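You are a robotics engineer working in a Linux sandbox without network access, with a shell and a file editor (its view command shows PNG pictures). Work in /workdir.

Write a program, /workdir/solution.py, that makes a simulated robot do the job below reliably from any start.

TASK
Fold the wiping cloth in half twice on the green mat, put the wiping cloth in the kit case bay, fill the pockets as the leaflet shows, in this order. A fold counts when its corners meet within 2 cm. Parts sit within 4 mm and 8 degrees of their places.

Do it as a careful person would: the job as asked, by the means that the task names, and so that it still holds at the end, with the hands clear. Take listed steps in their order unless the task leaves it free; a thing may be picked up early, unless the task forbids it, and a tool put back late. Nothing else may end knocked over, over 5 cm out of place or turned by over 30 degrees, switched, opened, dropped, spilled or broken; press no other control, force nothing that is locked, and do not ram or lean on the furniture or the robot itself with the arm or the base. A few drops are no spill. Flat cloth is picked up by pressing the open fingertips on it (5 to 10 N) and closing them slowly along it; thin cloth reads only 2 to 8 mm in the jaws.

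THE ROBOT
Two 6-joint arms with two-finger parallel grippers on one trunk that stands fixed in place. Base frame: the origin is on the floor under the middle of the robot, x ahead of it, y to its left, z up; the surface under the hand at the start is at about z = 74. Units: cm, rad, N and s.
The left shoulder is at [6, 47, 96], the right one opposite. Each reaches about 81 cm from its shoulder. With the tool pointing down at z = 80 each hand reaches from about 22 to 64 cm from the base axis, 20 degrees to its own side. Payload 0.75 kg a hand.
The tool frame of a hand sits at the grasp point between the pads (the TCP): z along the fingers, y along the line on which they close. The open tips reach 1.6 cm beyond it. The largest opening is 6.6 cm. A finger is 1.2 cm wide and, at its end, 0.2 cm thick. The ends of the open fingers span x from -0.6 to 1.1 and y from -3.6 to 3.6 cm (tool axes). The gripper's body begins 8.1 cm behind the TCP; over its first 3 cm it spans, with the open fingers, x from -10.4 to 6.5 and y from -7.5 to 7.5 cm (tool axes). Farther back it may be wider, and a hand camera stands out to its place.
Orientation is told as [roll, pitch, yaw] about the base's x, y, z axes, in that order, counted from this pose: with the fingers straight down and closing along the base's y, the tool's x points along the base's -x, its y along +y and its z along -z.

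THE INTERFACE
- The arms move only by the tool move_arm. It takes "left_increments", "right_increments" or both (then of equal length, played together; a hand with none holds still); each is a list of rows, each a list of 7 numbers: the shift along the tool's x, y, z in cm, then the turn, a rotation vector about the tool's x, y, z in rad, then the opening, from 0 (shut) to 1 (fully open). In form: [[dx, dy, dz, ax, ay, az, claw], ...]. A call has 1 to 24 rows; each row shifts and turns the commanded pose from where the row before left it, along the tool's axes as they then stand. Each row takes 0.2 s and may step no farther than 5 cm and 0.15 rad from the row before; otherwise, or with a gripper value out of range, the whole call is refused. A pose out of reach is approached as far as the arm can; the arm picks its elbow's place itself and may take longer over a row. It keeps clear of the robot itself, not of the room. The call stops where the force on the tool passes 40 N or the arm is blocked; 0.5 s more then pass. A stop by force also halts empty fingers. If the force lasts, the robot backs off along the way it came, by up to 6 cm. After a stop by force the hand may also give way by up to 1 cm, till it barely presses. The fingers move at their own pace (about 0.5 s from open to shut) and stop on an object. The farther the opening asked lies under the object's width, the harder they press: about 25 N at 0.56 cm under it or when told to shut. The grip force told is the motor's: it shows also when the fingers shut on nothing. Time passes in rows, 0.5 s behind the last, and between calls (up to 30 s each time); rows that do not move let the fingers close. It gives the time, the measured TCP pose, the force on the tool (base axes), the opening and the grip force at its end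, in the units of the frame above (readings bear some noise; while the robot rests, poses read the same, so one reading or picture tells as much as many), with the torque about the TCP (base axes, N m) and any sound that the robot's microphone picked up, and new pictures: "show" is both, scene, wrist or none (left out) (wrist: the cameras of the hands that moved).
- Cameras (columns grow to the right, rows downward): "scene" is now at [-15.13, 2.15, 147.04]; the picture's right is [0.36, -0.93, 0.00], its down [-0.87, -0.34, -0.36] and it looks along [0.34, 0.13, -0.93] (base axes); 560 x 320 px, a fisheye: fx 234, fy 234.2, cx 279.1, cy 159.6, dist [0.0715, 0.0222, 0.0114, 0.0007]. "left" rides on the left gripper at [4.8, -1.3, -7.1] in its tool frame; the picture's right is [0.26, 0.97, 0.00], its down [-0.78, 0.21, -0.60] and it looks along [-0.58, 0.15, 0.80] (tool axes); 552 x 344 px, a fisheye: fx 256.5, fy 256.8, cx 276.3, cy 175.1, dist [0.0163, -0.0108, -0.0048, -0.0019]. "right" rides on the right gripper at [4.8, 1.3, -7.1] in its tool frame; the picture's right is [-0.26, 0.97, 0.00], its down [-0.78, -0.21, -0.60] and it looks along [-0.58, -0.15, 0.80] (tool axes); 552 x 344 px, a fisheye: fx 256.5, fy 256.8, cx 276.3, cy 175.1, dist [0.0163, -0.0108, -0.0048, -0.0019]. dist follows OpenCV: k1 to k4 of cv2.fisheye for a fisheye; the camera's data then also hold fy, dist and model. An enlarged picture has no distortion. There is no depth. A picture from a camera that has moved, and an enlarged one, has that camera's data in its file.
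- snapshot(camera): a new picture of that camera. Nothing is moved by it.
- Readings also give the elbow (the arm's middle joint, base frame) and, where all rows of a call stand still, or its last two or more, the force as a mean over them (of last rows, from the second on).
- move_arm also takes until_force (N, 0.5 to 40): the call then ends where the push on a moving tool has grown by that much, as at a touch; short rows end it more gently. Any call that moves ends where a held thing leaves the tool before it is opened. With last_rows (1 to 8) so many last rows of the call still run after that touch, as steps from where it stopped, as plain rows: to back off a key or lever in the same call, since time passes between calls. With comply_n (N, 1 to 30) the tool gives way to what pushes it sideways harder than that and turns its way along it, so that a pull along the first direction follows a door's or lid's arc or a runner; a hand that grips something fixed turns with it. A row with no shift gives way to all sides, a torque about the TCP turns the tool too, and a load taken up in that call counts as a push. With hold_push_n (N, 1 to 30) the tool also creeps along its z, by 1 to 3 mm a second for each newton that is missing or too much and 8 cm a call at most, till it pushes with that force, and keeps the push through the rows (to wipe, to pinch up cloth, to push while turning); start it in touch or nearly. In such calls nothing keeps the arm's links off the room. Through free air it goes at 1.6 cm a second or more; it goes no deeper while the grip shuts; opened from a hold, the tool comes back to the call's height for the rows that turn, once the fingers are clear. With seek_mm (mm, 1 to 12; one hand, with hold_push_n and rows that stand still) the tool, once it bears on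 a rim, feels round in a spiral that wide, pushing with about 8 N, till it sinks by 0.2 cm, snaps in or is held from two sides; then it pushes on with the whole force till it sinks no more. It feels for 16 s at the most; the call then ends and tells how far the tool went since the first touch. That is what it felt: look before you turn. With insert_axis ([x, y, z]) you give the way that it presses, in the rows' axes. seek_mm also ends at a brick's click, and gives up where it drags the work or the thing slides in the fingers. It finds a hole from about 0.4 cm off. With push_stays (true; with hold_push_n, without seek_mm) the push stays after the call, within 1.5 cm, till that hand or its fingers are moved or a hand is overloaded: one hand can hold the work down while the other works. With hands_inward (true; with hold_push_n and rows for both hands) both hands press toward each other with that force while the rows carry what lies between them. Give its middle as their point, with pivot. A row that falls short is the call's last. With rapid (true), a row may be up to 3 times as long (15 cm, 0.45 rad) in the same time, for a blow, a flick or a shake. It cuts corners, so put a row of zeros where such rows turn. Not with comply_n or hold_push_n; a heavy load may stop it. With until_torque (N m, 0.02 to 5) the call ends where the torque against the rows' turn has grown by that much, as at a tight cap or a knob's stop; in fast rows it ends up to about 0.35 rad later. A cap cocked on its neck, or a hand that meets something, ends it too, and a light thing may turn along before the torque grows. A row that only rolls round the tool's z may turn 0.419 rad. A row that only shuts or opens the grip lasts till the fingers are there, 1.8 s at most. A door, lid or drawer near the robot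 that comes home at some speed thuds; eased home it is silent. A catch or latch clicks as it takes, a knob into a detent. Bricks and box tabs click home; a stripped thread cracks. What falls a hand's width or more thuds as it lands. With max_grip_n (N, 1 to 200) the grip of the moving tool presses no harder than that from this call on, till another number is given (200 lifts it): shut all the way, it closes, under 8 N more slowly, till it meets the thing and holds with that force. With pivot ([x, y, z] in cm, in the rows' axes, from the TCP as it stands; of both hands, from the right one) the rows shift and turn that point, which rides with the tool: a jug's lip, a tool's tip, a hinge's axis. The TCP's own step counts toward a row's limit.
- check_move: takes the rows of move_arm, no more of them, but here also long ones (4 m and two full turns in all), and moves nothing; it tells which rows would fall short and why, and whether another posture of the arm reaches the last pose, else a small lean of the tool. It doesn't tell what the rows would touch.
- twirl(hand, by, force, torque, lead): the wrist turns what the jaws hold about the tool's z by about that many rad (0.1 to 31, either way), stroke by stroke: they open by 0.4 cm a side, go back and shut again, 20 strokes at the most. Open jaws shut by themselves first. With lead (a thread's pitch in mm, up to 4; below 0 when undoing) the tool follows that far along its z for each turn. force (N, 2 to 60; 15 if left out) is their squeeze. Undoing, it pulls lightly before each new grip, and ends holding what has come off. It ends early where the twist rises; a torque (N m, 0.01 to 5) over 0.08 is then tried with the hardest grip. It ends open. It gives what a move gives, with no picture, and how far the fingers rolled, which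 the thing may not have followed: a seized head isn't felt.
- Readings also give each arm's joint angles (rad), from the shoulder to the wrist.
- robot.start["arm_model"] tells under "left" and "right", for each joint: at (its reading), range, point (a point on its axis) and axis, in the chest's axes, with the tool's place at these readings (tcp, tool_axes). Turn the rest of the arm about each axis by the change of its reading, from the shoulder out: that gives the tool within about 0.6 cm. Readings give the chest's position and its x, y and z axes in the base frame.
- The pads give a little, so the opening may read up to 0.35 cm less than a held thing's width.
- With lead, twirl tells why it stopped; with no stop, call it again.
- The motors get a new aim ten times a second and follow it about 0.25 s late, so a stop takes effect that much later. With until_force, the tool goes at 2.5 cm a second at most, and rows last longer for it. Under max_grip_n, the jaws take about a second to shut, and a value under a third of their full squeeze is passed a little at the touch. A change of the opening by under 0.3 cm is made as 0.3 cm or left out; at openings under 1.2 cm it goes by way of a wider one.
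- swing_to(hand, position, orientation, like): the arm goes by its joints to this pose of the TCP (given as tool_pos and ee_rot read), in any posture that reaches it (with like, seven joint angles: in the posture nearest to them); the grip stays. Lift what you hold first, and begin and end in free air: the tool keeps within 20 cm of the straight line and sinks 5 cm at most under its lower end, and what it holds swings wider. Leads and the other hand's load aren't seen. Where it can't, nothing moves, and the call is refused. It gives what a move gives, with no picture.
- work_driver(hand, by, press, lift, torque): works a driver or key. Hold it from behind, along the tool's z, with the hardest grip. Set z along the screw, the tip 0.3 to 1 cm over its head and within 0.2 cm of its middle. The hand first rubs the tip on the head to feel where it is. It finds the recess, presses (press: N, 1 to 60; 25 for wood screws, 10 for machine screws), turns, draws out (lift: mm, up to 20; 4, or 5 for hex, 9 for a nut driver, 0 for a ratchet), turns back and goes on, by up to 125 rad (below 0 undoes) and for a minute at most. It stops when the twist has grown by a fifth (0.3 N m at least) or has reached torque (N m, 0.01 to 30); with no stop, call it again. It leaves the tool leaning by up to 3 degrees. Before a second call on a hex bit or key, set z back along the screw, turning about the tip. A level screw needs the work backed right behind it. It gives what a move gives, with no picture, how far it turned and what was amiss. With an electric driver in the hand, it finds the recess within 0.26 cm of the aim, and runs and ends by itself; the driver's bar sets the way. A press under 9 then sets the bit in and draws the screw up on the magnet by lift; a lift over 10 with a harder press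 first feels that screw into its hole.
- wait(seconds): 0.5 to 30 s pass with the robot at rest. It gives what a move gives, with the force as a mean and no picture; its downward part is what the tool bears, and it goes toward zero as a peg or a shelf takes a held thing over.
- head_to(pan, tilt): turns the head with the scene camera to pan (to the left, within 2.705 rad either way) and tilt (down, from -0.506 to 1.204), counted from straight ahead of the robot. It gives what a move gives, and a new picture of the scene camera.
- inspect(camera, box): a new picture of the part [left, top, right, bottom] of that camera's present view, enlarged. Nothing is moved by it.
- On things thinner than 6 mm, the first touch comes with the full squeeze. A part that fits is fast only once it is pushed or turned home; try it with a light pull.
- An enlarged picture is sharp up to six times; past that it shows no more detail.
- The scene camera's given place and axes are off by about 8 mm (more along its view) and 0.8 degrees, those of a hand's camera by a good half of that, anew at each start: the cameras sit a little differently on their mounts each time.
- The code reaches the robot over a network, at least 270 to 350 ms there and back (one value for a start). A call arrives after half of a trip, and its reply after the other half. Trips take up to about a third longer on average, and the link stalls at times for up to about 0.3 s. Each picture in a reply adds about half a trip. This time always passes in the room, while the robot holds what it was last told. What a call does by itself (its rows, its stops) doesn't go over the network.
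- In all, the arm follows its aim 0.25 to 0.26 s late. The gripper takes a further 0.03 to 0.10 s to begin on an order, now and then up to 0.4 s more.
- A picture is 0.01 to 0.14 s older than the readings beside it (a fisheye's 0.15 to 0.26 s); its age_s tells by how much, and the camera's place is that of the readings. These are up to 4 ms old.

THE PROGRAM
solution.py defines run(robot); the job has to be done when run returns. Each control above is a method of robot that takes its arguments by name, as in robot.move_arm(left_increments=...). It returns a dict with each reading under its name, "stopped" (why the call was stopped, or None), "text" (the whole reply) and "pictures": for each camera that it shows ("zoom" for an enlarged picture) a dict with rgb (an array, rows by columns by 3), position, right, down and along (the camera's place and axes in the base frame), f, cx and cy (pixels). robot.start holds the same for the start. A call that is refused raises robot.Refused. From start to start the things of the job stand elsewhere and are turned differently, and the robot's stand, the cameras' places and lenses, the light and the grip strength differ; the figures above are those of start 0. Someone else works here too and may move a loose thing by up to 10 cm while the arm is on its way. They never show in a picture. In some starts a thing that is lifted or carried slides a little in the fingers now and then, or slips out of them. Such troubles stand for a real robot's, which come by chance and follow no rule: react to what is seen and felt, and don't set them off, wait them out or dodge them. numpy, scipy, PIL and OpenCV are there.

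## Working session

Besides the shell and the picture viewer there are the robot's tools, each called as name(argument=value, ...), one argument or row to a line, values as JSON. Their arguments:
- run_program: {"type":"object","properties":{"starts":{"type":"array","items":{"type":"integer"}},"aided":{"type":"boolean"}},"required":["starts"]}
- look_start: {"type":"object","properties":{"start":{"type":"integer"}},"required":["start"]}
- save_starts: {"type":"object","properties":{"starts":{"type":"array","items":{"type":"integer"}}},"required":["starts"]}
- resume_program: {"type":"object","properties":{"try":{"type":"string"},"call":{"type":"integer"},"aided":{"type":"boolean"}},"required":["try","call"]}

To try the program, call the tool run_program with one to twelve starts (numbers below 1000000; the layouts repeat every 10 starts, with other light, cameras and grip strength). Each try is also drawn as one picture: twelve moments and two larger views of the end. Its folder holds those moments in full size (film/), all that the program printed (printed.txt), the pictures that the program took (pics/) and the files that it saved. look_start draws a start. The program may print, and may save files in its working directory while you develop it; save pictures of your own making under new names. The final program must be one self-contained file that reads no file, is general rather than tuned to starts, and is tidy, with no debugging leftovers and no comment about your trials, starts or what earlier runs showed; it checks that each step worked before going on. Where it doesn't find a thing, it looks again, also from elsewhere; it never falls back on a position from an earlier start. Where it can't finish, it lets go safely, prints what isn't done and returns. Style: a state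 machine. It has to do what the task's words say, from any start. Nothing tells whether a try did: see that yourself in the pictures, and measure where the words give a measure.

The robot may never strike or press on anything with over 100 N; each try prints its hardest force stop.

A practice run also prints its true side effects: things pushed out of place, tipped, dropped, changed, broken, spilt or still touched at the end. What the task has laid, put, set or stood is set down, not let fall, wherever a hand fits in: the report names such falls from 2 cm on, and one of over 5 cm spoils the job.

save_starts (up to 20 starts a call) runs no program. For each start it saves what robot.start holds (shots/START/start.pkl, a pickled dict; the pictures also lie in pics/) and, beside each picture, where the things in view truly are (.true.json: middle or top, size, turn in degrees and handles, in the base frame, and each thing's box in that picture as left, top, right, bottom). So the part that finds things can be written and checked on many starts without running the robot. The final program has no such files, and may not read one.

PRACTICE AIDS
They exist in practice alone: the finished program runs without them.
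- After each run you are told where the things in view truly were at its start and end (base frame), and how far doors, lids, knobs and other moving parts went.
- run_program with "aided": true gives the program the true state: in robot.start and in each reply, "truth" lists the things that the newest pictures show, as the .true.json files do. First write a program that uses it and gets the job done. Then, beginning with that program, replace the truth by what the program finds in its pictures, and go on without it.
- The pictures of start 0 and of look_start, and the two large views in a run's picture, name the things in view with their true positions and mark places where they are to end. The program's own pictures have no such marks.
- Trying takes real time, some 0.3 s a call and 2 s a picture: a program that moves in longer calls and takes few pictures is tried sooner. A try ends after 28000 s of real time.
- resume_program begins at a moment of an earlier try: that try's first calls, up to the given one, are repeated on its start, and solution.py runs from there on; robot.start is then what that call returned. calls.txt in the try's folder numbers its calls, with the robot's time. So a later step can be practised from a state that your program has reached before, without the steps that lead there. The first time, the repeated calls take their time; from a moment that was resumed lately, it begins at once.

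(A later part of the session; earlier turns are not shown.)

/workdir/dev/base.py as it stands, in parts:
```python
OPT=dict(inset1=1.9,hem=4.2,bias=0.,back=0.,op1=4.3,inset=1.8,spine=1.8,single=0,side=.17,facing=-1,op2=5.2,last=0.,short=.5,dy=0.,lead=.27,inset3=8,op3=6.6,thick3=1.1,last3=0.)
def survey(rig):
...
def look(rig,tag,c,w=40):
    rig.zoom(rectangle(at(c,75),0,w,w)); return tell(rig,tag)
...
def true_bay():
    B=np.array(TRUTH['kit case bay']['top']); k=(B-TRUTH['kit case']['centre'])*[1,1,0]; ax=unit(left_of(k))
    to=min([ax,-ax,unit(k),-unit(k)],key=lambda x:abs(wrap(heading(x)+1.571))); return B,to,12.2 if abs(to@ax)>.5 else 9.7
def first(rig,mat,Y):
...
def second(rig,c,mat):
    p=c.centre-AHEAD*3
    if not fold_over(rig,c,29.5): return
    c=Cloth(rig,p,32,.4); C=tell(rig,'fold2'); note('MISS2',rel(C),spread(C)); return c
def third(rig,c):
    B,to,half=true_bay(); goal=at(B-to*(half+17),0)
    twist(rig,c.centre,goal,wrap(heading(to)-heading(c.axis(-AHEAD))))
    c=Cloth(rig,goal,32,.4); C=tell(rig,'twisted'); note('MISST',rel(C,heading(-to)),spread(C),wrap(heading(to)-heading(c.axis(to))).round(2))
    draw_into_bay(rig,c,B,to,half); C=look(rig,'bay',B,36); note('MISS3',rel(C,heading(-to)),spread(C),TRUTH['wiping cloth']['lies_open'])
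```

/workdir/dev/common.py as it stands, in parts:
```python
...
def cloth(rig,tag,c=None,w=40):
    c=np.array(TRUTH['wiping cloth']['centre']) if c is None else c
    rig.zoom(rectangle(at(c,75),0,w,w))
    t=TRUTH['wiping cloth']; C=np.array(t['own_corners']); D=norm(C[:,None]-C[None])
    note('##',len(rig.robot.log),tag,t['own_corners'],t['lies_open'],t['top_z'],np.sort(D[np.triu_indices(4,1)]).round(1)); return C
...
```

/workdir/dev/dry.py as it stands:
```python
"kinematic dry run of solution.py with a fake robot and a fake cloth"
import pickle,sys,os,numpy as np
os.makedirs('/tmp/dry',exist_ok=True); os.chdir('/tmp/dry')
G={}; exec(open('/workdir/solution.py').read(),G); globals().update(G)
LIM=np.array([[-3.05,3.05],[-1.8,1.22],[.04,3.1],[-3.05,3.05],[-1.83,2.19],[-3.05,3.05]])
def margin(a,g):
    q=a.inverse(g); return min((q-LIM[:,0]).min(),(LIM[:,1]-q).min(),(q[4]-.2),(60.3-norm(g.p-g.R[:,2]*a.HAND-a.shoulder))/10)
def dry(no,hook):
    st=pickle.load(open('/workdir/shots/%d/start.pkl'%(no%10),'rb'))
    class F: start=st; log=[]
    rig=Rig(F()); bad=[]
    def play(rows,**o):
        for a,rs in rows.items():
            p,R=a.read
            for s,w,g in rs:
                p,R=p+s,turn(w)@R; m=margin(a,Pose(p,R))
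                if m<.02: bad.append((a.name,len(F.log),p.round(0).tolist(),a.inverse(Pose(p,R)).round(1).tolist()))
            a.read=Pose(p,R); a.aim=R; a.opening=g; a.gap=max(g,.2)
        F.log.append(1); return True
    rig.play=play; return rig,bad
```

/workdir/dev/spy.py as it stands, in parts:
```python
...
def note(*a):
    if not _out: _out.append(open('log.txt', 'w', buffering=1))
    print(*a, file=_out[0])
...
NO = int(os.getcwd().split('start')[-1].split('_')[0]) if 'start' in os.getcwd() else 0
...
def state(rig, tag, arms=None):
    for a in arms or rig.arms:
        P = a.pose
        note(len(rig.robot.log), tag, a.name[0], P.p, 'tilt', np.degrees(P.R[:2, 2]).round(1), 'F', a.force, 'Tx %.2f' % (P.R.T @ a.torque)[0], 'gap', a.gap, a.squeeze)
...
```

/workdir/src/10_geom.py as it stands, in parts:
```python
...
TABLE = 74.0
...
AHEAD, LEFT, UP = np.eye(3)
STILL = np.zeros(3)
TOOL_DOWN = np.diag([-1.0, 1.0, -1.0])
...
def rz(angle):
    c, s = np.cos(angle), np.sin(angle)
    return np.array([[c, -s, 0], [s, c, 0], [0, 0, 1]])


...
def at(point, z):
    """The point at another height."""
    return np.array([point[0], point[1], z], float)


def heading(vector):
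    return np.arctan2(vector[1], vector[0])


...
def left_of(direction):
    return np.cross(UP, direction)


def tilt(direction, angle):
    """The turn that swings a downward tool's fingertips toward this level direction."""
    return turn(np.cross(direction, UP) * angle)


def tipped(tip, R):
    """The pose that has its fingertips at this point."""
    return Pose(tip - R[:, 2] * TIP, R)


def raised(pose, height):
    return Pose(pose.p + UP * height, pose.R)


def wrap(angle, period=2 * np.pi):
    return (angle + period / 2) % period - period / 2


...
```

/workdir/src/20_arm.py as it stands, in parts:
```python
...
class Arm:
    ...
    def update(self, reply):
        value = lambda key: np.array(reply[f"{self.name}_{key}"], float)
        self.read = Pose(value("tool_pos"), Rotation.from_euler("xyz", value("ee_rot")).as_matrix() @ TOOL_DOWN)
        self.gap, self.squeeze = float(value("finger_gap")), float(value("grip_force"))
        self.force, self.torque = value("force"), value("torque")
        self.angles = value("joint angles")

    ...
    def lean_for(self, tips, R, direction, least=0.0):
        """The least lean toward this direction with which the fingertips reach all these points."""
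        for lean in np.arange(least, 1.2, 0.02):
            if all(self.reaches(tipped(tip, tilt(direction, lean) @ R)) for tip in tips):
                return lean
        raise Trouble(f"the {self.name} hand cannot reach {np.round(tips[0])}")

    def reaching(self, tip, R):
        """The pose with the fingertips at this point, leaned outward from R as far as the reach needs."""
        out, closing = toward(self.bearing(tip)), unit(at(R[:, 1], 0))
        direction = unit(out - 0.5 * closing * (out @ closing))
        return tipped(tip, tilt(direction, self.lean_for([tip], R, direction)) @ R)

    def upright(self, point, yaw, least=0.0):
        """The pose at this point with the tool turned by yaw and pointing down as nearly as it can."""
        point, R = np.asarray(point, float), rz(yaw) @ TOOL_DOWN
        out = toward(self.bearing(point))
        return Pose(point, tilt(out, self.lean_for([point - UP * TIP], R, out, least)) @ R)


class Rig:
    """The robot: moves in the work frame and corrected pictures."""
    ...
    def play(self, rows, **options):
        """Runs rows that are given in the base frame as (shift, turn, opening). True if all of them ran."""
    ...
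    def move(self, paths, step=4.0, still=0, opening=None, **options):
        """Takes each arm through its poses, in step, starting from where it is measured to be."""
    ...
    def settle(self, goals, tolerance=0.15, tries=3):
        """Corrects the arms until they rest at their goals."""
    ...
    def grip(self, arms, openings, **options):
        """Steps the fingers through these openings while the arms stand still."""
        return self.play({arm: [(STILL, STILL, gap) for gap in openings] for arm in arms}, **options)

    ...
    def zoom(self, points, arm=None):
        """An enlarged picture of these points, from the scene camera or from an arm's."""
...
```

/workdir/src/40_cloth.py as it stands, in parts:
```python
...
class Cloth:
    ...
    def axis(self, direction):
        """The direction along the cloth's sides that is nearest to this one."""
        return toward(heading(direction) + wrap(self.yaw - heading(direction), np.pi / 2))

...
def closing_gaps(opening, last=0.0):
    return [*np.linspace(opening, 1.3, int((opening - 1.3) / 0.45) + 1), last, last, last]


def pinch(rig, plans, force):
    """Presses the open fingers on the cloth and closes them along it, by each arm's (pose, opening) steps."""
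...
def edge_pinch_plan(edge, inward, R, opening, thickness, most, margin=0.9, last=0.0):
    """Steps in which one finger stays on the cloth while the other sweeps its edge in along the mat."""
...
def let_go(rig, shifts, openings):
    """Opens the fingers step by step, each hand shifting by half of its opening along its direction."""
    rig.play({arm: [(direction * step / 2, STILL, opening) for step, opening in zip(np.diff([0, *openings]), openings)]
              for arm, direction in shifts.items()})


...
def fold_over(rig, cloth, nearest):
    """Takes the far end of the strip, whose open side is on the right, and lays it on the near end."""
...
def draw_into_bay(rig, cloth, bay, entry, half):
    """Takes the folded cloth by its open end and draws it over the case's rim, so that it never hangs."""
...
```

```bash
cd /workdir; cat src/30_mat.py src/40_cloth.py
```

```text
# ---------------------------------------------------------------- colours and edges

def shares(view):
    """Red, green and blue as shares of each pixel's brightness."""
    return np.moveaxis(view.rgb / (view.rgb.sum(-1, keepdims=True) + 30), -1, 0)


def greenness(view):
    red, green, _ = shares(view)
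    return 3 * (green - red)


def yellow_mask(view):
    red, green, blue = shares(view)
    return (green - blue > 0.17) & (red - green > -0.02) & (red - green < 0.16)


def blue_mask(view):
    red, green, blue = shares(view)
    return (blue - green > 0.08) & (blue - red > 0.15)


def largest(mask):
    labels, count = ndimage.label(mask)
    return labels == 1 + np.argmax(np.bincount(labels.ravel())[1:]) if count else mask


def pixels_of(mask):
    return np.argwhere(mask)[:, ::-1].astype(float)


def polygon_edges(corners, count):
    """Points along the sides of a level, anticlockwise polygon, with the sides' directions."""
    corners = np.asarray(corners, float)
    sides = np.roll(corners, -1, 0) - corners
    steps = (np.arange(count) + 0.5) / count
    points = corners[:, None] + sides[:, None] * steps[None, :, None]
    return points.reshape(-1, 3), np.repeat(unit(sides), count, 0)


def rectangle(centre, yaw, length, width):
    signs = np.array([[-1, -1, 0], [1, -1, 0], [1, 1, 0], [-1, 1, 0]]) / 2
    return centre + (signs * [length, width, 0]) @ rz(yaw).T


def level_grid(centre, yaw, length, width, step):
    """A level grid of points round the centre."""
    along, across = np.meshgrid(np.arange(-length / 2, length / 2, step), np.arange(-width / 2, width / 2, step),
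                                indexing="ij")
    return centre + along[..., None] * toward(yaw) + across[..., None] * toward(yaw + np.pi / 2)


def trace_edges(view, image, hidden, points, tangents, reach, least):
    """Looks across a model outline for the steepest inward rise of the image.

    Returns the edge pixels, their inward normals and which of them were found."""
    pixels = view.project(points)
    normals = unit(view.project(points + 0.05 * tangents) - pixels)[:, ::-1] * [1, -1]
    inward = view.project(points + 0.05 * np.cross(UP, tangents)) - pixels
    normals *= np.sign((inward * normals).sum(1))[:, None]
    offsets = np.arange(-reach - 2, reach + 2.1, 0.5)
    grid = pixels[:, None] + normals[:, None] * offsets[None, :, None]
    slope = 2 * ndimage.gaussian_filter1d(sample(image, grid), 2, axis=1, order=1)
    slope[ndimage.maximum_filter1d(sample(hidden.astype(np.float32), grid, 1.0), 11, axis=1) > 0] = 0
    best = np.clip(slope.argmax(1), 1, len(offsets) - 2)
    before, peak, after = (slope[np.arange(len(points)), best + k] for k in (-1, 0, 1))
    ahead = unit(points - view.pose.p) @ view.pose.R[:, 2] > 0.3
    found = ahead & (peak > least) & (before > 0) & (after > 0) & (peak >= np.maximum(before, after))
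    offset = offsets[best] + 0.25 * (before - after) / np.minimum(before - 2 * peak + after, -1e-9)
    return pixels + normals * offset[:, None], normals, found


# ---------------------------------------------------------------- the mat, and calibration on it

def mat_outline(mat):
    return polygon_edges(rectangle(at(mat, TABLE), mat[2], MAT_SIDE, MAT_SIDE), 50)


def mat_layers(view):
    """The image in which the mat's edge rises, and the mask of what may cover that edge."""
    return greenness(view), (view.rgb.max(-1) < 55) | yellow_mask(view) | blue_mask(view)


def find_mat(view):
    """The mat's middle and turn, roughly, or None."""
    green = ((greenness(view) > 0.3) & ~blue_mask(view)).astype(np.float32)
    covered = np.maximum(green, yellow_mask(view))
    best, mat = 0.8, None
    for yaw in np.radians(np.arange(-44, 45, 2)):
        points = level_grid(np.array([46.0, 0.0, TABLE]), yaw, 90, 100, 0.5)
        score = cv2.blur(sample(covered, view.project(points)), (int(2 * MAT_SIDE),) * 2)
        if score.max() > best:
            best, mat = score.max(), np.r_[points.reshape(-1, 3)[score.argmax(), :2], yaw]
    return mat


def fit_to_mat(views, place, spread, reaches):
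    """Fits unknowns so that the mat's outline falls on its edges in all the views.

    place(unknowns) gives the mat and the views' poses. Returns the unknowns and the share of edges that agree."""
    layers = [mat_layers(view) for view in views]
    unknowns = np.zeros(len(spread))
    for reach in reaches:
        mat, poses = place(unknowns)
        traces = [trace_edges(view.placed(pose), *layer, *mat_outline(mat), reach, 0.05)
                  for view, pose, layer in zip(views, poses, layers)]

        def misses(scaled):
            mat, poses = place(scaled * spread)
            points = mat_outline(mat)[0]
            return np.concatenate([((view.placed(pose).project(points[found]) - edges[found]) * normals[found]).sum(1)
                                   for view, pose, (edges, normals, found) in zip(views, poses, traces)])

        scale = max(0.7, reach / 6)
        soften = lambda miss: np.sign(miss) * scale * np.sqrt(np.log1p((miss / scale) ** 2))
        unknowns = spread * least_squares(lambda scaled: np.r_[soften(misses(scaled)), 2 * scaled],
                                          unknowns / spread, max_nfev=12).x
    miss = misses(unknowns / spread)
    return unknowns, (abs(miss) < 1.5).sum() / (len(views) * len(mat_outline(mat)[0]))


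def calibrate_arms(rig, mat, views):
    """Finds the arms' errors and the mat's true place from (arm, view) pairs of the mat."""
    def place(unknowns):
        for k, arm in enumerate(rig.arms):
            arm.error, arm.rise = unknowns[4 + 12 * k:16 + 12 * k], unknowns[3]
        return mat + unknowns[:3], [arm.camera_at(arm.tool_in(view)) for arm, view in views]

    spread = np.r_[2.0, 2.0, 0.03, 0.25, Arm.SPREAD, Arm.SPREAD]
    unknowns, agreement = fit_to_mat([view for _, view in views], place, spread, (30, 16, 8, 4, 3))
    return place(unknowns)[0], agreement


def calibrate_scene(rig, mat, view):
    """Finds the scene camera's error from one view of the mat."""
    def place(unknowns):
        rig.scene_error = unknowns
        return mat, [rig.corrected(view).pose]

    unknowns, agreement = fit_to_mat([view], place, np.array([1.5] * 3 + [0.03] * 3), (24, 10, 4, 3))
    place(unknowns)
    return agreement


# ---------------------------------------------------------------- seeing the cloth

class Cloth:
    """The cloth's outline as the scene camera shows it."""

    STEP = 0.15

    def __init__(self, rig, centre, span=50.0, height=0.2):
        self.view = rig.zoom(rectangle(at(centre, TABLE), 0, span, span))
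        grid = level_grid(at(centre, TABLE + height), 0, span, span, self.STEP)
        mask = sample(yellow_mask(self.view).astype(np.float32), self.view.project(grid)) > 0.5
        self.points = grid[largest(ndimage.binary_opening(mask, iterations=2))] * [1, 1, 0]
        self.area = len(self.points) * self.STEP ** 2
        if self.area < 30:
            raise Trouble("the cloth is not in view")
        middle, sides, angle = cv2.minAreaRect(self.points[:, :2].astype(np.float32))
        self.centre = at(middle, 0)
        self.length, self.width = max(sides), min(sides)
        self.yaw = np.radians(angle) + (np.pi / 2 if sides[1] > sides[0] else 0)

    def axis(self, direction):
        """The direction along the cloth's sides that is nearest to this one."""
        return toward(heading(direction) + wrap(self.yaw - heading(direction), np.pi / 2))

    def corner(self, direction):
        return self.points[np.argmax(self.points @ direction)]

    def edge(self, point, direction):
        """Where the line through this point leaves the cloth in this direction."""
        offsets = self.points - point
        return point + direction * (offsets[abs(offsets @ left_of(direction)) < 0.6] @ direction).max()


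# ---------------------------------------------------------------- handling cloth

def park(rig, arms=None):
    rig.move({arm: [arm.upright([34, 33 * arm.side, 98], -0.9 * arm.side)] for arm in arms or rig.arms})


def withdraw(rig, arms):
    """Takes the hands up and outward, then out of the scene camera's way."""
    rig.move({arm: [arm.reaching(at(arm.tip + [1, 4 * arm.side, 0], 90), arm.pose.R)] for arm in arms})
    park(rig, arms)


def press_on(rig, goals, opening, force):
    """Lowers the fingertips onto the cloth and presses them on it."""
    for height, step in ((6, 3.0), (2.2, 2.0), (1.2, 0.5), (0.4, 0.4)):
        rig.move({arm: [raised(goal, height)] for arm, goal in goals.items()}, step, still=1, opening=opening)
    rig.grip(goals, [opening] * 8, hold_push_n=force)


def closing_gaps(opening, last=0.0):
    return [*np.linspace(opening, 1.3, int((opening - 1.3) / 0.45) + 1), last, last, last]


def pinch(rig, plans, force):
    """Presses the open fingers on the cloth and closes them along it, by each arm's (pose, opening) steps."""
    opening = next(iter(plans.values()))[0][1]
    press_on(rig, {arm: plan[0][0] for arm, plan in plans.items()}, opening, force)
    for _ in range(4):
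        if rig.follow(plans, hold_push_n=force):
            break
        plans = {arm: plan[min(sum(gap > arm.gap for _, gap in plan[1:]), len(plan) - 3):]
                 for arm, plan in plans.items()}


def edge_pinch_plan(edge, inward, R, opening, thickness, most, margin=0.9, last=0.0):
    """Steps in which one finger stays on the cloth while the other sweeps its edge in along the mat."""
    pinned = at(edge, TABLE) + inward * (opening - margin)
    plan = []
    for gap in closing_gaps(opening, last):
        angle = min(np.arcsin(min(thickness / max(gap, 1.3), 1)), most)
        height = (max(gap, 0.5) / 2 + 0.2) * np.sin(angle) + 0.5 * abs(R[2, 0])
        plan.append((tipped(pinned - inward * gap / 2 * np.cos(angle) + UP * height, tilt(inward, angle) @ R), gap))
    return plan


def across(arm, tips, closing, least=0.0, facing=1):
    """The tool's turn with a level closing line, leaned inward about that line as far as the reach needs."""
    inward = left_of(closing) * -np.sign(left_of(closing)[1]) * arm.side
    R = rz(heading(inward * facing)) @ TOOL_DOWN
    return tilt(inward, arm.lean_for([tip + UP * height for tip in tips for height in (0, 5)], R, inward, least)) @ R


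def let_go(rig, shifts, openings):
    """Opens the fingers step by step, each hand shifting by half of its opening along its direction."""
    rig.play({arm: [(direction * step / 2, STILL, opening) for step, opening in zip(np.diff([0, *openings]), openings)]
              for arm, direction in shifts.items()})


def slide(rig, holds, centre, goal, angle, thickness, stretch=0.04):
    """Slides the cloth under a shut fingertip of each hand, turning it about its centre."""
    steps = np.linspace(0, 1, int(max(abs(angle) * 12, norm((goal - centre)[:2])) / 1.2) + 3)
    plans = {}
    for arm, hold in holds.items():
        tips = [at(centre + (goal - centre) * t * t + rz(angle * t) @ (hold - centre) * (1 + stretch * min(1, 4 * t)),
                   TABLE + thickness) for t in steps]
        R, out = rz(-1.2 * arm.side) @ TOOL_DOWN, toward(arm.bearing(tips[-1]))
        R = tilt(out, arm.lean_for(tips, R, out)) @ R
        plans[arm] = [(tipped(tip, R), 0.0) for tip in tips + tips[-1:]]
    press_on(rig, {arm: plan[0][0] for arm, plan in plans.items()}, 0.0, 4)
    rig.follow(plans, hold_push_n=4)
    rig.move({arm: [raised(arm.pose, 10)] for arm in holds}, step=2)
    withdraw(rig, holds)


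def fold_by_hanging(rig, cloth, goal):
    """Lifts the cloth by the middle of its sides, so that its halves hang together, and lays it down so."""
    ahead = cloth.axis(AHEAD)
    corners = np.array([cloth.corner(ahead * a + left_of(ahead) * b) for a, b in ((1, 1), (1, -1), (-1, -1), (-1, 1))])
    centre, diagonals = corners.mean(0), unit(corners[:2] - corners[2:])
    ahead, half = unit(diagonals.sum(0)), norm(corners - corners.mean(0)).mean() / np.sqrt(2)
    offsets = {arm: left_of(ahead) * arm.side * (half - OPT['inset1']) for arm in rig.arms}
    turns = {arm: across(arm, [at(centre + offsets[arm], TABLE)], ahead) for arm in rig.arms}
    pinch(rig, {arm: [(tipped(at(centre + offsets[arm], TABLE + 0.15), turns[arm]), gap) for gap in closing_gaps(OPT['op1'])]
                for arm in rig.arms}, 6)

    def go(*stations, **options):
        rig.move({arm: [arm.reaching(at(point + rz(-heading(ahead) * turned) @ offsets[arm] * 0.99, TABLE + height),
                                     tilt(AHEAD, lean) @ rz(-heading(ahead) * turned) @ turns[arm])
                        for point, height, turned, lean in stations] for arm in rig.arms}, **options)

    go((centre, 7, 0, 0), step=1.5, still=1)
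    state(rig, 'LIFT')
    if min(arm.gap for arm in rig.arms) < 0.1:
        return False
    drop = half - 1.7
    end = goal - AHEAD * (half / 2 - 1.85)
    begin = end + AHEAD * (drop + 3)
    go((centre, drop + 4, 0, 0), step=2)
    go(*[(centre + (begin - centre) * t, drop + 4, t, 0) for t in (0.25, 0.5, 0.75, 1)], step=2, still=3)
    go((begin, drop + 0.9, 1, 0), (end + AHEAD * (drop - 2), drop - 2.4, 1, 0.08), (end + AHEAD * drop / 2, drop / 2, 1, 0.28),
       (end + AHEAD * 2, 2.6, 1, 0.4), (end, 1.1, 1, 0.4), step=1.2, still=1)
    let_go(rig, {arm: -AHEAD for arm in rig.arms}, (1.5, 2.6, 2.6))
    go((end - AHEAD * 3.2, 2.6, 1, 0.4), (end - AHEAD * 4.2, 10, 1, 0.4), step=1.2)
    withdraw(rig, rig.arms)
    return True


def fold_over(rig, cloth, nearest):
    """Takes the far end of the strip, whose open side is on the right, and lays it on the near end."""
    ahead = cloth.axis(AHEAD)
    left = left_of(ahead)
    far, spine = cloth.corner(ahead - left), cloth.corner(ahead + left)
    insets = {rig.right: OPT['inset'], rig.left: (spine - far) @ left - OPT['spine']}
    edges = {arm: cloth.edge(far + left * inset, ahead) for arm, inset in insets.items()}
    turns = {arm: across(arm, [at(edge - ahead * 0.5, TABLE)], ahead, OPT['side'], OPT['facing']) for arm, edge in edges.items()}
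    rig.move({arm: [arm.upright([36, 30 * arm.side, 98], 0.3 * arm.side * -OPT['facing'])] for arm in edges})
    rig.move({arm: [arm.reaching(at(edge - ahead * 6 + left * arm.side * 4, 88), turns[arm])] for arm, edge in edges.items()}, opening=OPT['op2'])
    pinch(rig, {arm: edge_pinch_plan(edge, -ahead, turns[arm], OPT['op2'], 0.35, 0.1, last=OPT['last']) for arm, edge in edges.items()}, 7)
    holds = {arm: at(arm.tip + left * arm.side * 0.2, 0) for arm in edges}
    note('depth', [round((edges[a] - holds[a]) @ ahead, 1) for a in edges])
    rig.move({arm: [raised(arm.pose, 5)] for arm in edges}, step=1.5, still=1)
    state(rig, 'LIFT', edges); look(rig, 'lift2', far + left * 8, 24)
    if min(arm.gap for arm in edges) < 0.1:
        return False
    # the holds as (along, across) from the far open corner, and where they are to end, from the near one
    ends = {arm: (OPT['hem'], (hold - far) @ left) for arm, hold in holds.items()}
    near, radius = at([nearest, far[1] - ahead[1] * 16], 0), 16.1 - OPT['hem']

    def go(near, ahead, *stations, **options):
        left = left_of(ahead)
        rig.move({arm: [arm.reaching(at(near + ahead * (along + back) + left * aside, TABLE + height),
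                                     tilt(ahead, lean) @ across(arm, [at(near + ahead * along + left * aside, TABLE)], ahead, OPT['side'], OPT['facing']))
                        for back, height, lean in stations] for arm, (along, aside) in ends.items()}, **options)

    lead = OPT['lead']
    go(near, AHEAD, (radius + 6, 9, 0), (radius + 3, radius - 0.3, 0), step=1.5, still=1)
    look(rig, 'top2', near + AHEAD * 10 + LEFT * 8, 32)
    go(near, AHEAD, (radius - 1, radius - 1, lead * 0.3), (radius - 4, radius - 3, lead * 0.5), step=1.5, still=1)
    seen = Cloth(rig, near + AHEAD * 6 + LEFT * 8, 30); tell(rig, 'up2')
    corner, other = seen.corner(-AHEAD - LEFT), seen.corner(-AHEAD + LEFT)
    ahead = -left_of(unit(other - corner)); ahead = rz(OPT['bias']) @ ahead
    note('shift', corner - near, 'yaw', round(heading(ahead), 2))
    near = corner + left_of(ahead) * OPT['dy']
    go(near, ahead, (4, 6.2, lead * 0.8), (1.2, 3.7, lead), step=1.5, still=1)
    go(near, ahead, (0.3, 2.6, lead), step=0.7, still=1)
    go(near, ahead, (0, 1.7, lead), step=0.5, still=1)
    look(rig, 'laid2', near + AHEAD * 8 + LEFT * 8, 28); note('tip', rig.right.tip - near)
    let_go(rig, {arm: ahead * OPT['back'] for arm in holds}, (1.5, 2.4, 2.4))
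    go(near, ahead, (-1.5, 5, lead), (-2.2, 11.5, lead * 0.7), step=1.2)
    withdraw(rig, holds)
    return True


def twist(rig, centre, goal, angle):
    """Turns and shifts the folded cloth under the right hand's open fingertips."""
    arm = rig.right
    steps = np.linspace(0, 1, int(max(abs(angle) / 0.1, norm((goal - centre)[:2]))) + 3)
    plan = []
    for t in [*steps, 1]:
        tip = at(centre + (goal - centre) * t, TABLE + 0.7)
        R = rz(0.2 + angle * (t - 0.5)) @ TOOL_DOWN
        out = unit(at(R[:, 0], 0)) * np.sign(R[:, 0] @ (tip - arm.shoulder))
        plan.append((tipped(tip, tilt(out, arm.lean_for([tip], R, out)) @ R), FULL_GAP))
    press_on(rig, {arm: plan[0][0]}, FULL_GAP, 5)
    rig.follow({arm: plan}, hold_push_n=5)
    rig.move({arm: [raised(arm.pose, 10)]}, step=2)
    withdraw(rig, [arm])


def draw_into_bay(rig, cloth, bay, entry, half):
    """Takes the folded cloth by its open end and draws it over the case's rim, so that it never hangs."""
    arm = rig.right
    out = cloth.axis(entry)
    corner = cloth.corner(out + left_of(out))
    edge = cloth.edge(corner - left_of(out) * OPT['inset3'], out)
    R = rz(heading(left_of(out))) @ TOOL_DOWN
    rig.move({arm: [arm.reaching(at(edge, 88), R)]}, opening=FULL_GAP)
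    Q = tilt(left_of(out), arm.lean_for([at(edge, TABLE)], R, left_of(out))) @ R
    pinch(rig, {arm: edge_pinch_plan(edge, -out, Q, OPT['op3'], OPT['thick3'], 0.45, last=OPT['last3'])}, 10)
    hold = at(arm.tip, 0)
    depth, aside = (edge - hold) @ out, (hold - cloth.centre) @ left_of(out)
    note('depth', depth, aside)
    rig.zoom([arm.tip + UP * z + out * x for z in (-2, 4) for x in (-6, 6)], arm)
    line = at(bay, 0) + left_of(entry) * (aside - 0.5)
    rim, end = line - entry * half, line + entry * (min(half - 1.2, 9.5) - depth)
    angle = wrap(heading(entry) - heading(out))

    def pose(point, height, turned=1, lead=0.4):
        return arm.reaching(at(point, TABLE + height), rz(angle * turned) @ tilt(out, -lead) @ R)

    rig.move({arm: [pose(hold + out * 0.5, 5, 0)]}, step=1, still=1)
    state(rig, 'LIFT', [arm]); look(rig, 'lift3', hold - out * 4, 30)
    rig.move({arm: [pose(rim - entry * 2.5, 5.8)]}, step=1.2, still=1)
    rig.settle({arm: pose(rim - entry * 2.5, 5.8)}, 0.4)
    rig.move({arm: [pose(rim + entry * 6, 5.5)]}, step=1.2, still=1); look(rig, 'half3', rim, 36)
    rig.move({arm: [pose(end - entry * 3, 4.2, 1, 0.3), pose(end, 3.3, 1, 0.3)]}, step=1.2, still=1); look(rig, 'in3', bay, 36)
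    rig.move({arm: [pose(end + entry * 0.3, 1.6, 1, 0.3)]}, step=1, still=1)
    let_go(rig, {arm: entry}, (1.8, 3.0, 3.4, 3.4))
    rig.move({arm: [pose(end + entry * 2.6, 5.5, 1, 0.3), pose(end + entry * 3, 14, 1, 0.3)]}, step=1.2)
    rig.move({arm: [arm.upright([25, -55, 102], 0)]})
```

```bash
cd /workdir; cat dev/build.sh dev/spy.py dev/base.py dev/f1.py dev/s.sh dev/pic.py dev/load.py dev/k.py
```

```text
#!/bin/bash
cd /workdir; cat src/[1-8]*.py dev/spy.py "$@" > solution.py; python3 -m py_compile solution.py && echo built


import os, pickle, time, traceback
np.set_printoptions(precision=2, suppress=True, linewidth=220)
_out = []
def note(*a):
    if not _out: _out.append(open('log.txt', 'w', buffering=1))
    print(*a, file=_out[0])
TRUTH = {}
NO = int(os.getcwd().split('start')[-1].split('_')[0]) if 'start' in os.getcwd() else 0
class Spy:
    def __init__(s, robot):
        s._r = robot; s.start = robot.start; s.Refused = robot.Refused; s.log = []; s._upd(robot.start); s.t0 = time.time()
        pickle.dump(robot.start, open('start.pkl', 'wb'))
    def _upd(s, r):
        for t in r.get('truth') or []: TRUTH[t['name']] = t
    def __getattr__(s, name):
        def f(**kw):
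            t = time.time(); r = getattr(s._r, name)(**kw); s._upd(r)
            s.log.append(dict(n=len(s.log) + 1, name=name, kw=kw, wall=time.time() - t, r={k: v for k, v in r.items() if k != 'pictures'},
                              pics={c: {a: b for a, b in p.items() if a != 'rgb'} for c, p in (r.get('pictures') or {}).items()}))
            if r.get('stopped') or 'out of reach' in r['text']:
                note('   !!', len(s.log), name, r.get('stopped'), [l for l in r['text'].split('\n') if 'out of reach' in l])
            return r
        return f
    def save(s): pickle.dump(s.log, open('log.pkl', 'wb'))
def state(rig, tag, arms=None):
    for a in arms or rig.arms:
        P = a.pose
        note(len(rig.robot.log), tag, a.name[0], P.p, 'tilt', np.degrees(P.R[:2, 2]).round(1), 'F', a.force, 'Tx %.2f' % (P.R.T @ a.torque)[0], 'gap', a.gap, a.squeeze)
def run(robot):
    spy = Spy(robot)
    try: main(spy)
    except Exception: note(traceback.format_exc()); print(traceback.format_exc()[-600:])
    finally: spy.save(); note('wall', time.time() - spy.t0)
OPT=dict(inset1=1.9,hem=4.2,bias=0.,back=0.,op1=4.3,inset=1.8,spine=1.8,single=0,side=.17,facing=-1,op2=5.2,last=0.,short=.5,dy=0.,lead=.27,inset3=8,op3=6.6,thick3=1.1,last3=0.)
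def survey(rig):
    rig.move({a:[a.upright([30,45*a.side,106],0)] for a in rig.arms})
    rig.aim_head(0,0.8)
    sc=rig.zoom(rectangle(np.array([46,4,74.]),0,56,62)); mat=find_mat(sc); V=[]
    for dx,dy,z,yaw,lean in ((-14,16,100,0,0),(-16,16,89,0,0),(-6,16,92,.7,.55),(0,17,92,2.6,0),(0,26,97,2.0,0),(-14,17,89,1.5,0)):
        rig.move({a:[a.upright(at(mat,z)+[dx,dy*a.side,0],-yaw*a.side,lean)] for a in rig.arms},still=3)
        V+=[(a,rig.snapshot(a)) for a in rig.arms]
    mat,ag=calibrate_arms(rig,mat,V); ag2=calibrate_scene(rig,mat,sc)
    note('mat',mat*[1,1,57.3],ag,ag2,'rise',rig.left.rise,'dq',*[np.degrees(a.error[6:]) for a in rig.arms])
    pickle.dump((mat,rig.scene_error,[(a.error,a.rise) for a in rig.arms]),open('cal.pkl','wb'))
    return mat
def spread(C):
    D=norm(C[:,None]-C[None]); E=norm((C[:,None]-C[None])[...,:2])
    return 'pairs %s diag %s xy %.1f'%(np.array([D[0,3],D[1,2],D[0,1],D[2,3]]).round(1),np.array([D[0,2],D[1,3]]).round(1),E.max())
def tell(rig,tag):
    t=TRUTH['wiping cloth']; C=np.array(t['own_corners'])
    note('##',len(rig.robot.log),tag,t['own_corners'],t['lies_open'],t['top_z'],spread(C)); return C
def look(rig,tag,c,w=40):
    rig.zoom(rectangle(at(c,75),0,w,w)); return tell(rig,tag)
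def rel(C,yaw=0): return ((C-at(C[1:3].mean(0),74))@rz(yaw)).round(1).tolist()
def true_bay():
    B=np.array(TRUTH['kit case bay']['top']); k=(B-TRUTH['kit case']['centre'])*[1,1,0]; ax=unit(left_of(k))
    to=min([ax,-ax,unit(k),-unit(k)],key=lambda x:abs(wrap(heading(x)+1.571))); return B,to,12.2 if abs(to@ax)>.5 else 9.7
def first(rig,mat,Y):
    park(rig); c=Cloth(rig,mat,54); tell(rig,'start'); note('seen',c.centre,c.length,c.width,c.area)
    goal=np.array([42.,Y,0])
    if not fold_by_hanging(rig,c,goal): return
    c=Cloth(rig,goal,44); C=tell(rig,'fold1'); note('MISS1',(C[3]-C[0])[:2].round(1),(C[2]-C[1])[:2].round(1))
    y=c.axis(LEFT); goal=np.array([38.7,.3,0])
    slide(rig,{a:c.centre+y*a.side*11 for a in rig.arms},c.centre,goal,-heading(y)-.17,.3)
    c=Cloth(rig,goal,44); C=tell(rig,'turned'); note('MISS1',(C[3]-C[0])[:2].round(1),(C[2]-C[1])[:2].round(1),'seen',c.corner(AHEAD-LEFT)[:2],c.corner(-AHEAD-LEFT)[:2],heading(c.axis(AHEAD)).round(2))
    return c
def second(rig,c,mat):
    p=c.centre-AHEAD*3
    if not fold_over(rig,c,29.5): return
    c=Cloth(rig,p,32,.4); C=tell(rig,'fold2'); note('MISS2',rel(C),spread(C)); return c
def third(rig,c):
    B,to,half=true_bay(); goal=at(B-to*(half+17),0)
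    twist(rig,c.centre,goal,wrap(heading(to)-heading(c.axis(-AHEAD))))
    c=Cloth(rig,goal,32,.4); C=tell(rig,'twisted'); note('MISST',rel(C,heading(-to)),spread(C),wrap(heading(to)-heading(c.axis(to))).round(2))
    draw_into_bay(rig,c,B,to,half); C=look(rig,'bay',B,36); note('MISS3',rel(C,heading(-to)),spread(C),TRUTH['wiping cloth']['lies_open'])
def main(robot):
    rig=Rig(robot); mat=survey(rig); v=NO//10%100; Y=[7,2,2,3,3,2,3,4.5,2,2][NO%10]
    A=dict(facing=1,side=.55); B=dict(facing=-1,side=.2)
    var=[dict(A,lead=.1),dict(A,lead=.1,inset1=5),dict(A,lead=.1,spine=4),dict(A,lead=-.15),dict(A,lead=.1,spine=.6),dict(A,lead=.1,inset1=5,spine=4),
         dict(B,lead=.1),dict(B,lead=.1,inset1=5),dict(B,lead=.1,spine=4,side=.3),dict(B,lead=.1,inset1=5,spine=.6),dict(A,lead=.1,op2=4.2,hem=3.2),dict(A,lead=.1,op2=4.2,hem=3.2,inset1=5)][v%12]
    OPT.update(var); note('VAR',var)
    c=first(rig,mat,Y); c=c and second(rig,c,mat)
#!/bin/bash
for d in /workdir/runs/$1_*; do echo -n "== ${d##*start} "; grep -E "$2" $d/log.txt | sed -E 's/^[0-9]+ LIFT (.) .*gap ([0-9.]+).*/\1\2/; s/array//g; s/np.float64//g; s/move_arm None ."?.?//; s/ hand out of reach, approached as far as the arm can: row [0-9]+//; s/ +/ /g; s/\(\[ ?/[/g; s/ ?\]\)/]/g' | cut -c1-${3:-90} | tr '\n' '|'; echo; done
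"pic.py out cols size RUNGLOB tag...: montage of the zooms logged under these tags"
import sys,glob,re
exec(open('/workdir/dev/load.py').read()); sys.path.insert(0,'/workdir/dev'); from mont import mont
F=[]
for g in sys.argv[4].split(','):
  for d in sorted(glob.glob('/workdir/runs/'+g)):
    r=Run(os.path.basename(d)); T={m[1]:int(m[0]) for m in re.findall(r'## (\d+) (\w+)',open(d+'/log.txt').read())}
    for t in sys.argv[5:]:
        t,_,o=t.partition('@'); ks=[k for k,p in enumerate(r.pics) if p[0]['n']==T.get(t)]
        if ks: F.append(r.pics[ks[0]+int(o or 0)][3])
mont(F,sys.argv[1],int(sys.argv[2]),int(sys.argv[3]))
import pickle,json,glob,os,sys,cv2,numpy as np
G={}; exec(''.join(open(f).read() for f in sorted(glob.glob('/workdir/src/[1-8]*.py'))),G); globals().update(G)
np.set_printoptions(precision=2,suppress=True,linewidth=220)
class Run:
    def __init__(s,name):
        s.d='/workdir/runs/'+name+'/'; s.start=pickle.load(open(s.d+'start.pkl','rb')); s.log=pickle.load(open(s.d+'log.pkl','rb'))
        s.rig=Rig(s); s.mat,s.rig.scene_error,E=pickle.load(open(s.d+'cal.pkl','rb'))
        for a,(e,r) in zip(s.rig.arms,E): a.error,a.rise=e,r
        files=sorted(f for f in glob.glob(s.d+'pics/*.png') if not os.path.basename(f).startswith('000')); s.pics=[]
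        for e in s.log:
            for c,p in e['pics'].items():
                if files: s.pics.append((e,c,p,files.pop(0)))
    def view(s,k):
        e,c,p,f=s.pics[k]; cam=e['kw'].get('camera',c); arm={a.name:a for a in s.rig.arms}.get(cam)
        return s.rig.corrected(View(dict(p,rgb=cv2.imread(f)[:,:,::-1])),arm)
    def truth(s,k): return {t['name']:t for t in s.pics[k][0]['r'].get('truth') or []}
    def zooms(s): return [k for k,p in enumerate(s.pics) if p[1]=='zoom']
exec(open('/workdir/dev/dry.py').read())
import json,glob,traceback
def fake(centre,l,w,yaw=0):
    c=Cloth0.__new__(Cloth0); c.points=level_grid(at(centre,0),yaw,l,w,.2).reshape(-1,3); c.centre=at(centre,0); c.length,c.width,c.yaw,c.area=l,w,yaw,l*w; return c
Cloth0=Cloth; O=dict(OPT)
for no in range(10):
    T={t['name']:t for t in (lambda j:j if isinstance(j,list) else j['things'])(json.load(open(glob.glob('/workdir/shots/%d/pics/*scene*.true.json'%no)[0])))}
    if 'kit case bay' not in T: print('no bay',no); continue
    rig,bad=dry(no,None); G['TRUTH'].update(T); G['Rig']=lambda r:rig; G['note']=lambda *a:None; rig.zoom=lambda *a:None
    mat=np.array(T['green mat']['top']); G['survey']=lambda r:mat; C=np.array(T['wiping cloth']['own_corners'])
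    for G["NO"] in [no+10*v for v in map(int,sys.argv[1:])]:
        n=[0]; rig.robot.log.clear(); G['OPT'].update(O)
        def cl(rig,c,*a):
            n[0]+=1; k=n[0]
            if k==1: return fake(C.mean(0),32.3,32.3,heading(C[2]-C[1]))
            if k==2: return fake(c,16,32.3)
            if k==3: cl.c=c; return fake(c,32.3,16)
            if k==4: return fake([37,0],16,16)
            if k==5: return fake(c,16,16)
            return fake(c,16,16,heading(G['true_bay']()[1]))
        G['Cloth']=cl
        try: G['main'](None)
        except Exception: print(no,G['NO']," ".join(traceback.format_exc().split()[-40:])[-190:])
        seen=set()
        for b in bad:
            if (b[0],b[1]//4) not in seen: print(G['NO'],b); seen.add((b[0],b[1]//4))
        bad.clear()
```

```bash
cd /workdir; python3 - <<'E'
import re
s=open('src/40_cloth.py').read()
i=s.index('def draw_into_bay')
s=s[:i]+'''def draw_into_bay(rig, cloth, bay, entry, half):
    """Takes the folded cloth by its leading side and draws it over the case's rim, so that it never hangs."""
    arm = rig.right
    out = cloth.axis(entry)
    corner = cloth.corner(out - left_of(out))
    edge = cloth.edge(corner + left_of(out) * OPT['inset3'], out)
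    mode, op = OPT['mode'], OPT['op3']
    R = rz(heading(left_of(out))) @ TOOL_DOWN
    if mode == 'across':
        R = rz(heading(out)) @ TOOL_DOWN
        if abs(heading(out)) > 2.2: R = rz(np.pi) @ R
    rig.move({arm: [arm.reaching(at(edge, 88), R)]}, opening=op)
    if mode == 'across':
        point = edge - out * OPT['deep3']
        Q = tilt(-out, arm.lean_for([at(point, TABLE)], R, -out)) @ R
        plan = [(tipped(at(point, TABLE + 0.5), Q), gap) for gap in closing_gaps(op, OPT['last3'])]
    else:
        Q = tilt(left_of(out), arm.lean_for([at(edge, TABLE)], R, left_of(out))) @ R
        if mode == 'scoop':
            plan = edge_pinch_plan(edge, -out, Q, op, OPT['thick3'], 0.3, last=OPT['last3'])
        else:
            plan = [(raised(p, 0.5), g) for p, g in edge_pinch_plan(edge, -out, Q, op, 0, 0, margin=-OPT['deep3'], last=OPT['last3'])]
    pinch(rig, {arm: plan}, 7)
    hold = at(arm.tip, 0)
    depth, aside = (edge - hold) @ out, (hold - cloth.centre) @ left_of(out)
    note('depth', depth, aside)
    rig.zoom([arm.tip + UP * z + out * x for z in (-2, 4) for x in (-6, 6)], arm)
    line = at(bay, 0) + left_of(entry) * aside
    rim, end = line - entry * half, line + entry * (min(half - 1.4, 9.0) - depth)
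    angle = wrap(heading(entry) - heading(out))

    def pose(point, height, turned=1, lead=OPT['lead3']):
        return arm.reaching(at(point, TABLE + height), rz(angle * turned) @ tilt(out, -lead) @ R)

    rig.move({arm: [pose(hold + out * 0.5, 6, 0)]}, step=1, still=1)
    state(rig, 'LIFT', [arm]); look(rig, 'lift3', hold - out * 4, 30)
    rig.move({arm: [pose(rim - entry * 4, 8.5)]}, step=1.2, still=1)
    rig.settle({arm: pose(rim - entry * 4, 8.5)}, 0.5)
    rig.move({arm: [pose(rim + entry * 2, 8.5), pose(rim + entry * 7, 6.5)]}, step=1.2, still=1); look(rig, 'half3', rim, 36)
    lead = min(OPT['lead3'], 0.1)
    rig.move({arm: [pose(end - entry * 3, 4.8, 1, lead), pose(end, 3.3, 1, lead)]}, step=1.2, still=1); look(rig, 'in3', bay, 36)
    rig.move({arm: [pose(end, 1.6, 1, lead)]}, step=1, still=1)
    if mode == 'scoop':
        let_go(rig, {arm: entry}, (1.8, 3.0, 3.4, 3.4))
        rig.move({arm: [pose(end + entry * 2.6, 5.5, 1, lead), pose(end + entry * 3, 14, 1, lead)]}, step=1.2)
    else:
        rig.grip([arm], [arm.opening] * 6, hold_push_n=3)
        gaps = np.arange(1.6, op + 0.01, 0.6)
        rig.play({arm: [(entry * step / 2 * (mode == 'along'), STILL, g) for step, g in zip(np.diff([arm.gap, *gaps]), gaps)] + [(STILL, STILL, gaps[-1])] * 2}, hold_push_n=3)
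        state(rig, 'OPEN', [arm])
        rig.move({arm: [raised(arm.pose, 12)]}, step=1.5)
    rig.move({arm: [arm.upright([25, -55, 102], 0)]})
'''
open('src/40_cloth.py','w').write(s)
s=open('dev/base.py').read()
s=s.replace("OPT=dict(inset1=1.9,hem=4.2,","OPT=dict(mode='scoop',face=-LEFT,deep3=1.,lead3=.3,nearest=32,force2=7,inset1=1.9,hem=4.6,").replace("side=.17,facing=-1,op2=5.2,last=0.,short=.5,dy=0.,lead=.27","side=.55,facing=1,op2=4.2,last=0.,short=.5,dy=-.5,lead=.1")
s=s.replace("fold_over(rig,c,29.5)","fold_over(rig,c,OPT['nearest'])").replace("heading(c.axis(-AHEAD))))\n","heading(c.axis(OPT['face']))))\n")
s=s.replace("TRUTH['wiping cloth']['lies_open'])","TRUTH['wiping cloth']['lies_open'],'case',(true_bay()[0]-B).round(1))")
open('dev/base.py','w').write(s)
E
cat > dev/f1.py <<'E'
def main(robot):
    rig=Rig(robot); mat=survey(rig); v=NO//10%100; Y=[7,2,2,3,3,2,3,4.5,2,2][NO%10]
    F=[dict(op2=4.2,hem=4.6),dict(op2=3.8,hem=4.2),dict(op2=3.4,hem=3.8)][v%3]
    T=[dict(mode='scoop',inset3=5),dict(mode='scoop',face=AHEAD,inset3=8),dict(mode='along',inset3=6,op3=6.,deep3=1.2),dict(mode='across',inset3=6,op3=6.6,deep3=2.5)][v//3%4]
    var=dict(F,**T); OPT.update(var); note('VAR',var)
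    c=first(rig,mat,Y); c=c and second(rig,c,mat); c and third(rig,c)
E
dev/build.sh dev/base.py dev/f1.py; cp dev/k.py /tmp/k.py; python3 /tmp/k.py 0 3 6 9 2>&1 | cut -c1-200 | head -50
```

```text
built
0 0 "<string>", line 820, in main File "<string>", line 812, in third File "<string>", line 679, in twist File "<string>", line 224, in lean_for Trouble: the right hand cannot reach [54. 3. 75.]
0 30 "<string>", line 820, in main File "<string>", line 812, in third File "<string>", line 679, in twist File "<string>", line 224, in lean_for Trouble: the right hand cannot reach [49. 3. 75.]
0 60 "<string>", line 820, in main File "<string>", line 812, in third File "<string>", line 679, in twist File "<string>", line 224, in lean_for Trouble: the right hand cannot reach [54. 3. 75.]
0 90 "<string>", line 820, in main File "<string>", line 812, in third File "<string>", line 679, in twist File "<string>", line 224, in lean_for Trouble: the right hand cannot reach [54. 3. 75.]
1 31 <string>", line 820, in main File "<string>", line 812, in third File "<string>", line 679, in twist File "<string>", line 224, in lean_for Trouble: the right hand cannot reach [51. -7. 75.]
```

```bash
cd /workdir; sed -i 's/R = rz(0.2 + angle \* (t - 0.5)) @ TOOL_DOWN/R = rz(arm.bearing(goal) + angle * (t - 0.6)) @ TOOL_DOWN/' src/40_cloth.py; dev/build.sh dev/base.py dev/f1.py; python3 /tmp/k.py 0 3 6 9 2>&1 | cut -c1-200 | head -50
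```

```text
built
0 30 "<string>", line 820, in main File "<string>", line 812, in third File "<string>", line 679, in twist File "<string>", line 224, in lean_for Trouble: the right hand cannot reach [54. 3. 75.]
60 ('right', 52, [52.0, -1.0, 85.0], [0.8, 1.2, 0.2, -0.2, 1.5, 0.9])
60 ('right', 56, [52.0, 0.0, 77.0], [0.9, 1.4, 0.2, -0.2, 1.4, 1.0])
31 ('right', 48, [51.0, -7.0, 87.0], [0.7, 1.1, 0.5, -0.1, 1.6, 0.8])
```

```bash
cd /workdir; sed -i 's/goal=at(B-to\*(half+17),0)/goal=at(B-to*(half+15),0); goal[0]=min(goal[0],47)/' dev/base.py; sed -i 's/arm.lean_for(\[at(edge, TABLE)\], R, left_of(out))/arm.lean_for([at(edge - out * 4, TABLE)], R, left_of(out))/' src/40_cloth.py; dev/build.sh dev/base.py dev/f1.py; python3 /tmp/k.py 0 3 6 9 2>&1 | cut -c1-200 | head -50
```

```text
built
60 ('right', 57, [45.0, -2.0, 77.0], [0.9, 1.2, 0.5, 0.0, 1.4, 0.9])
```

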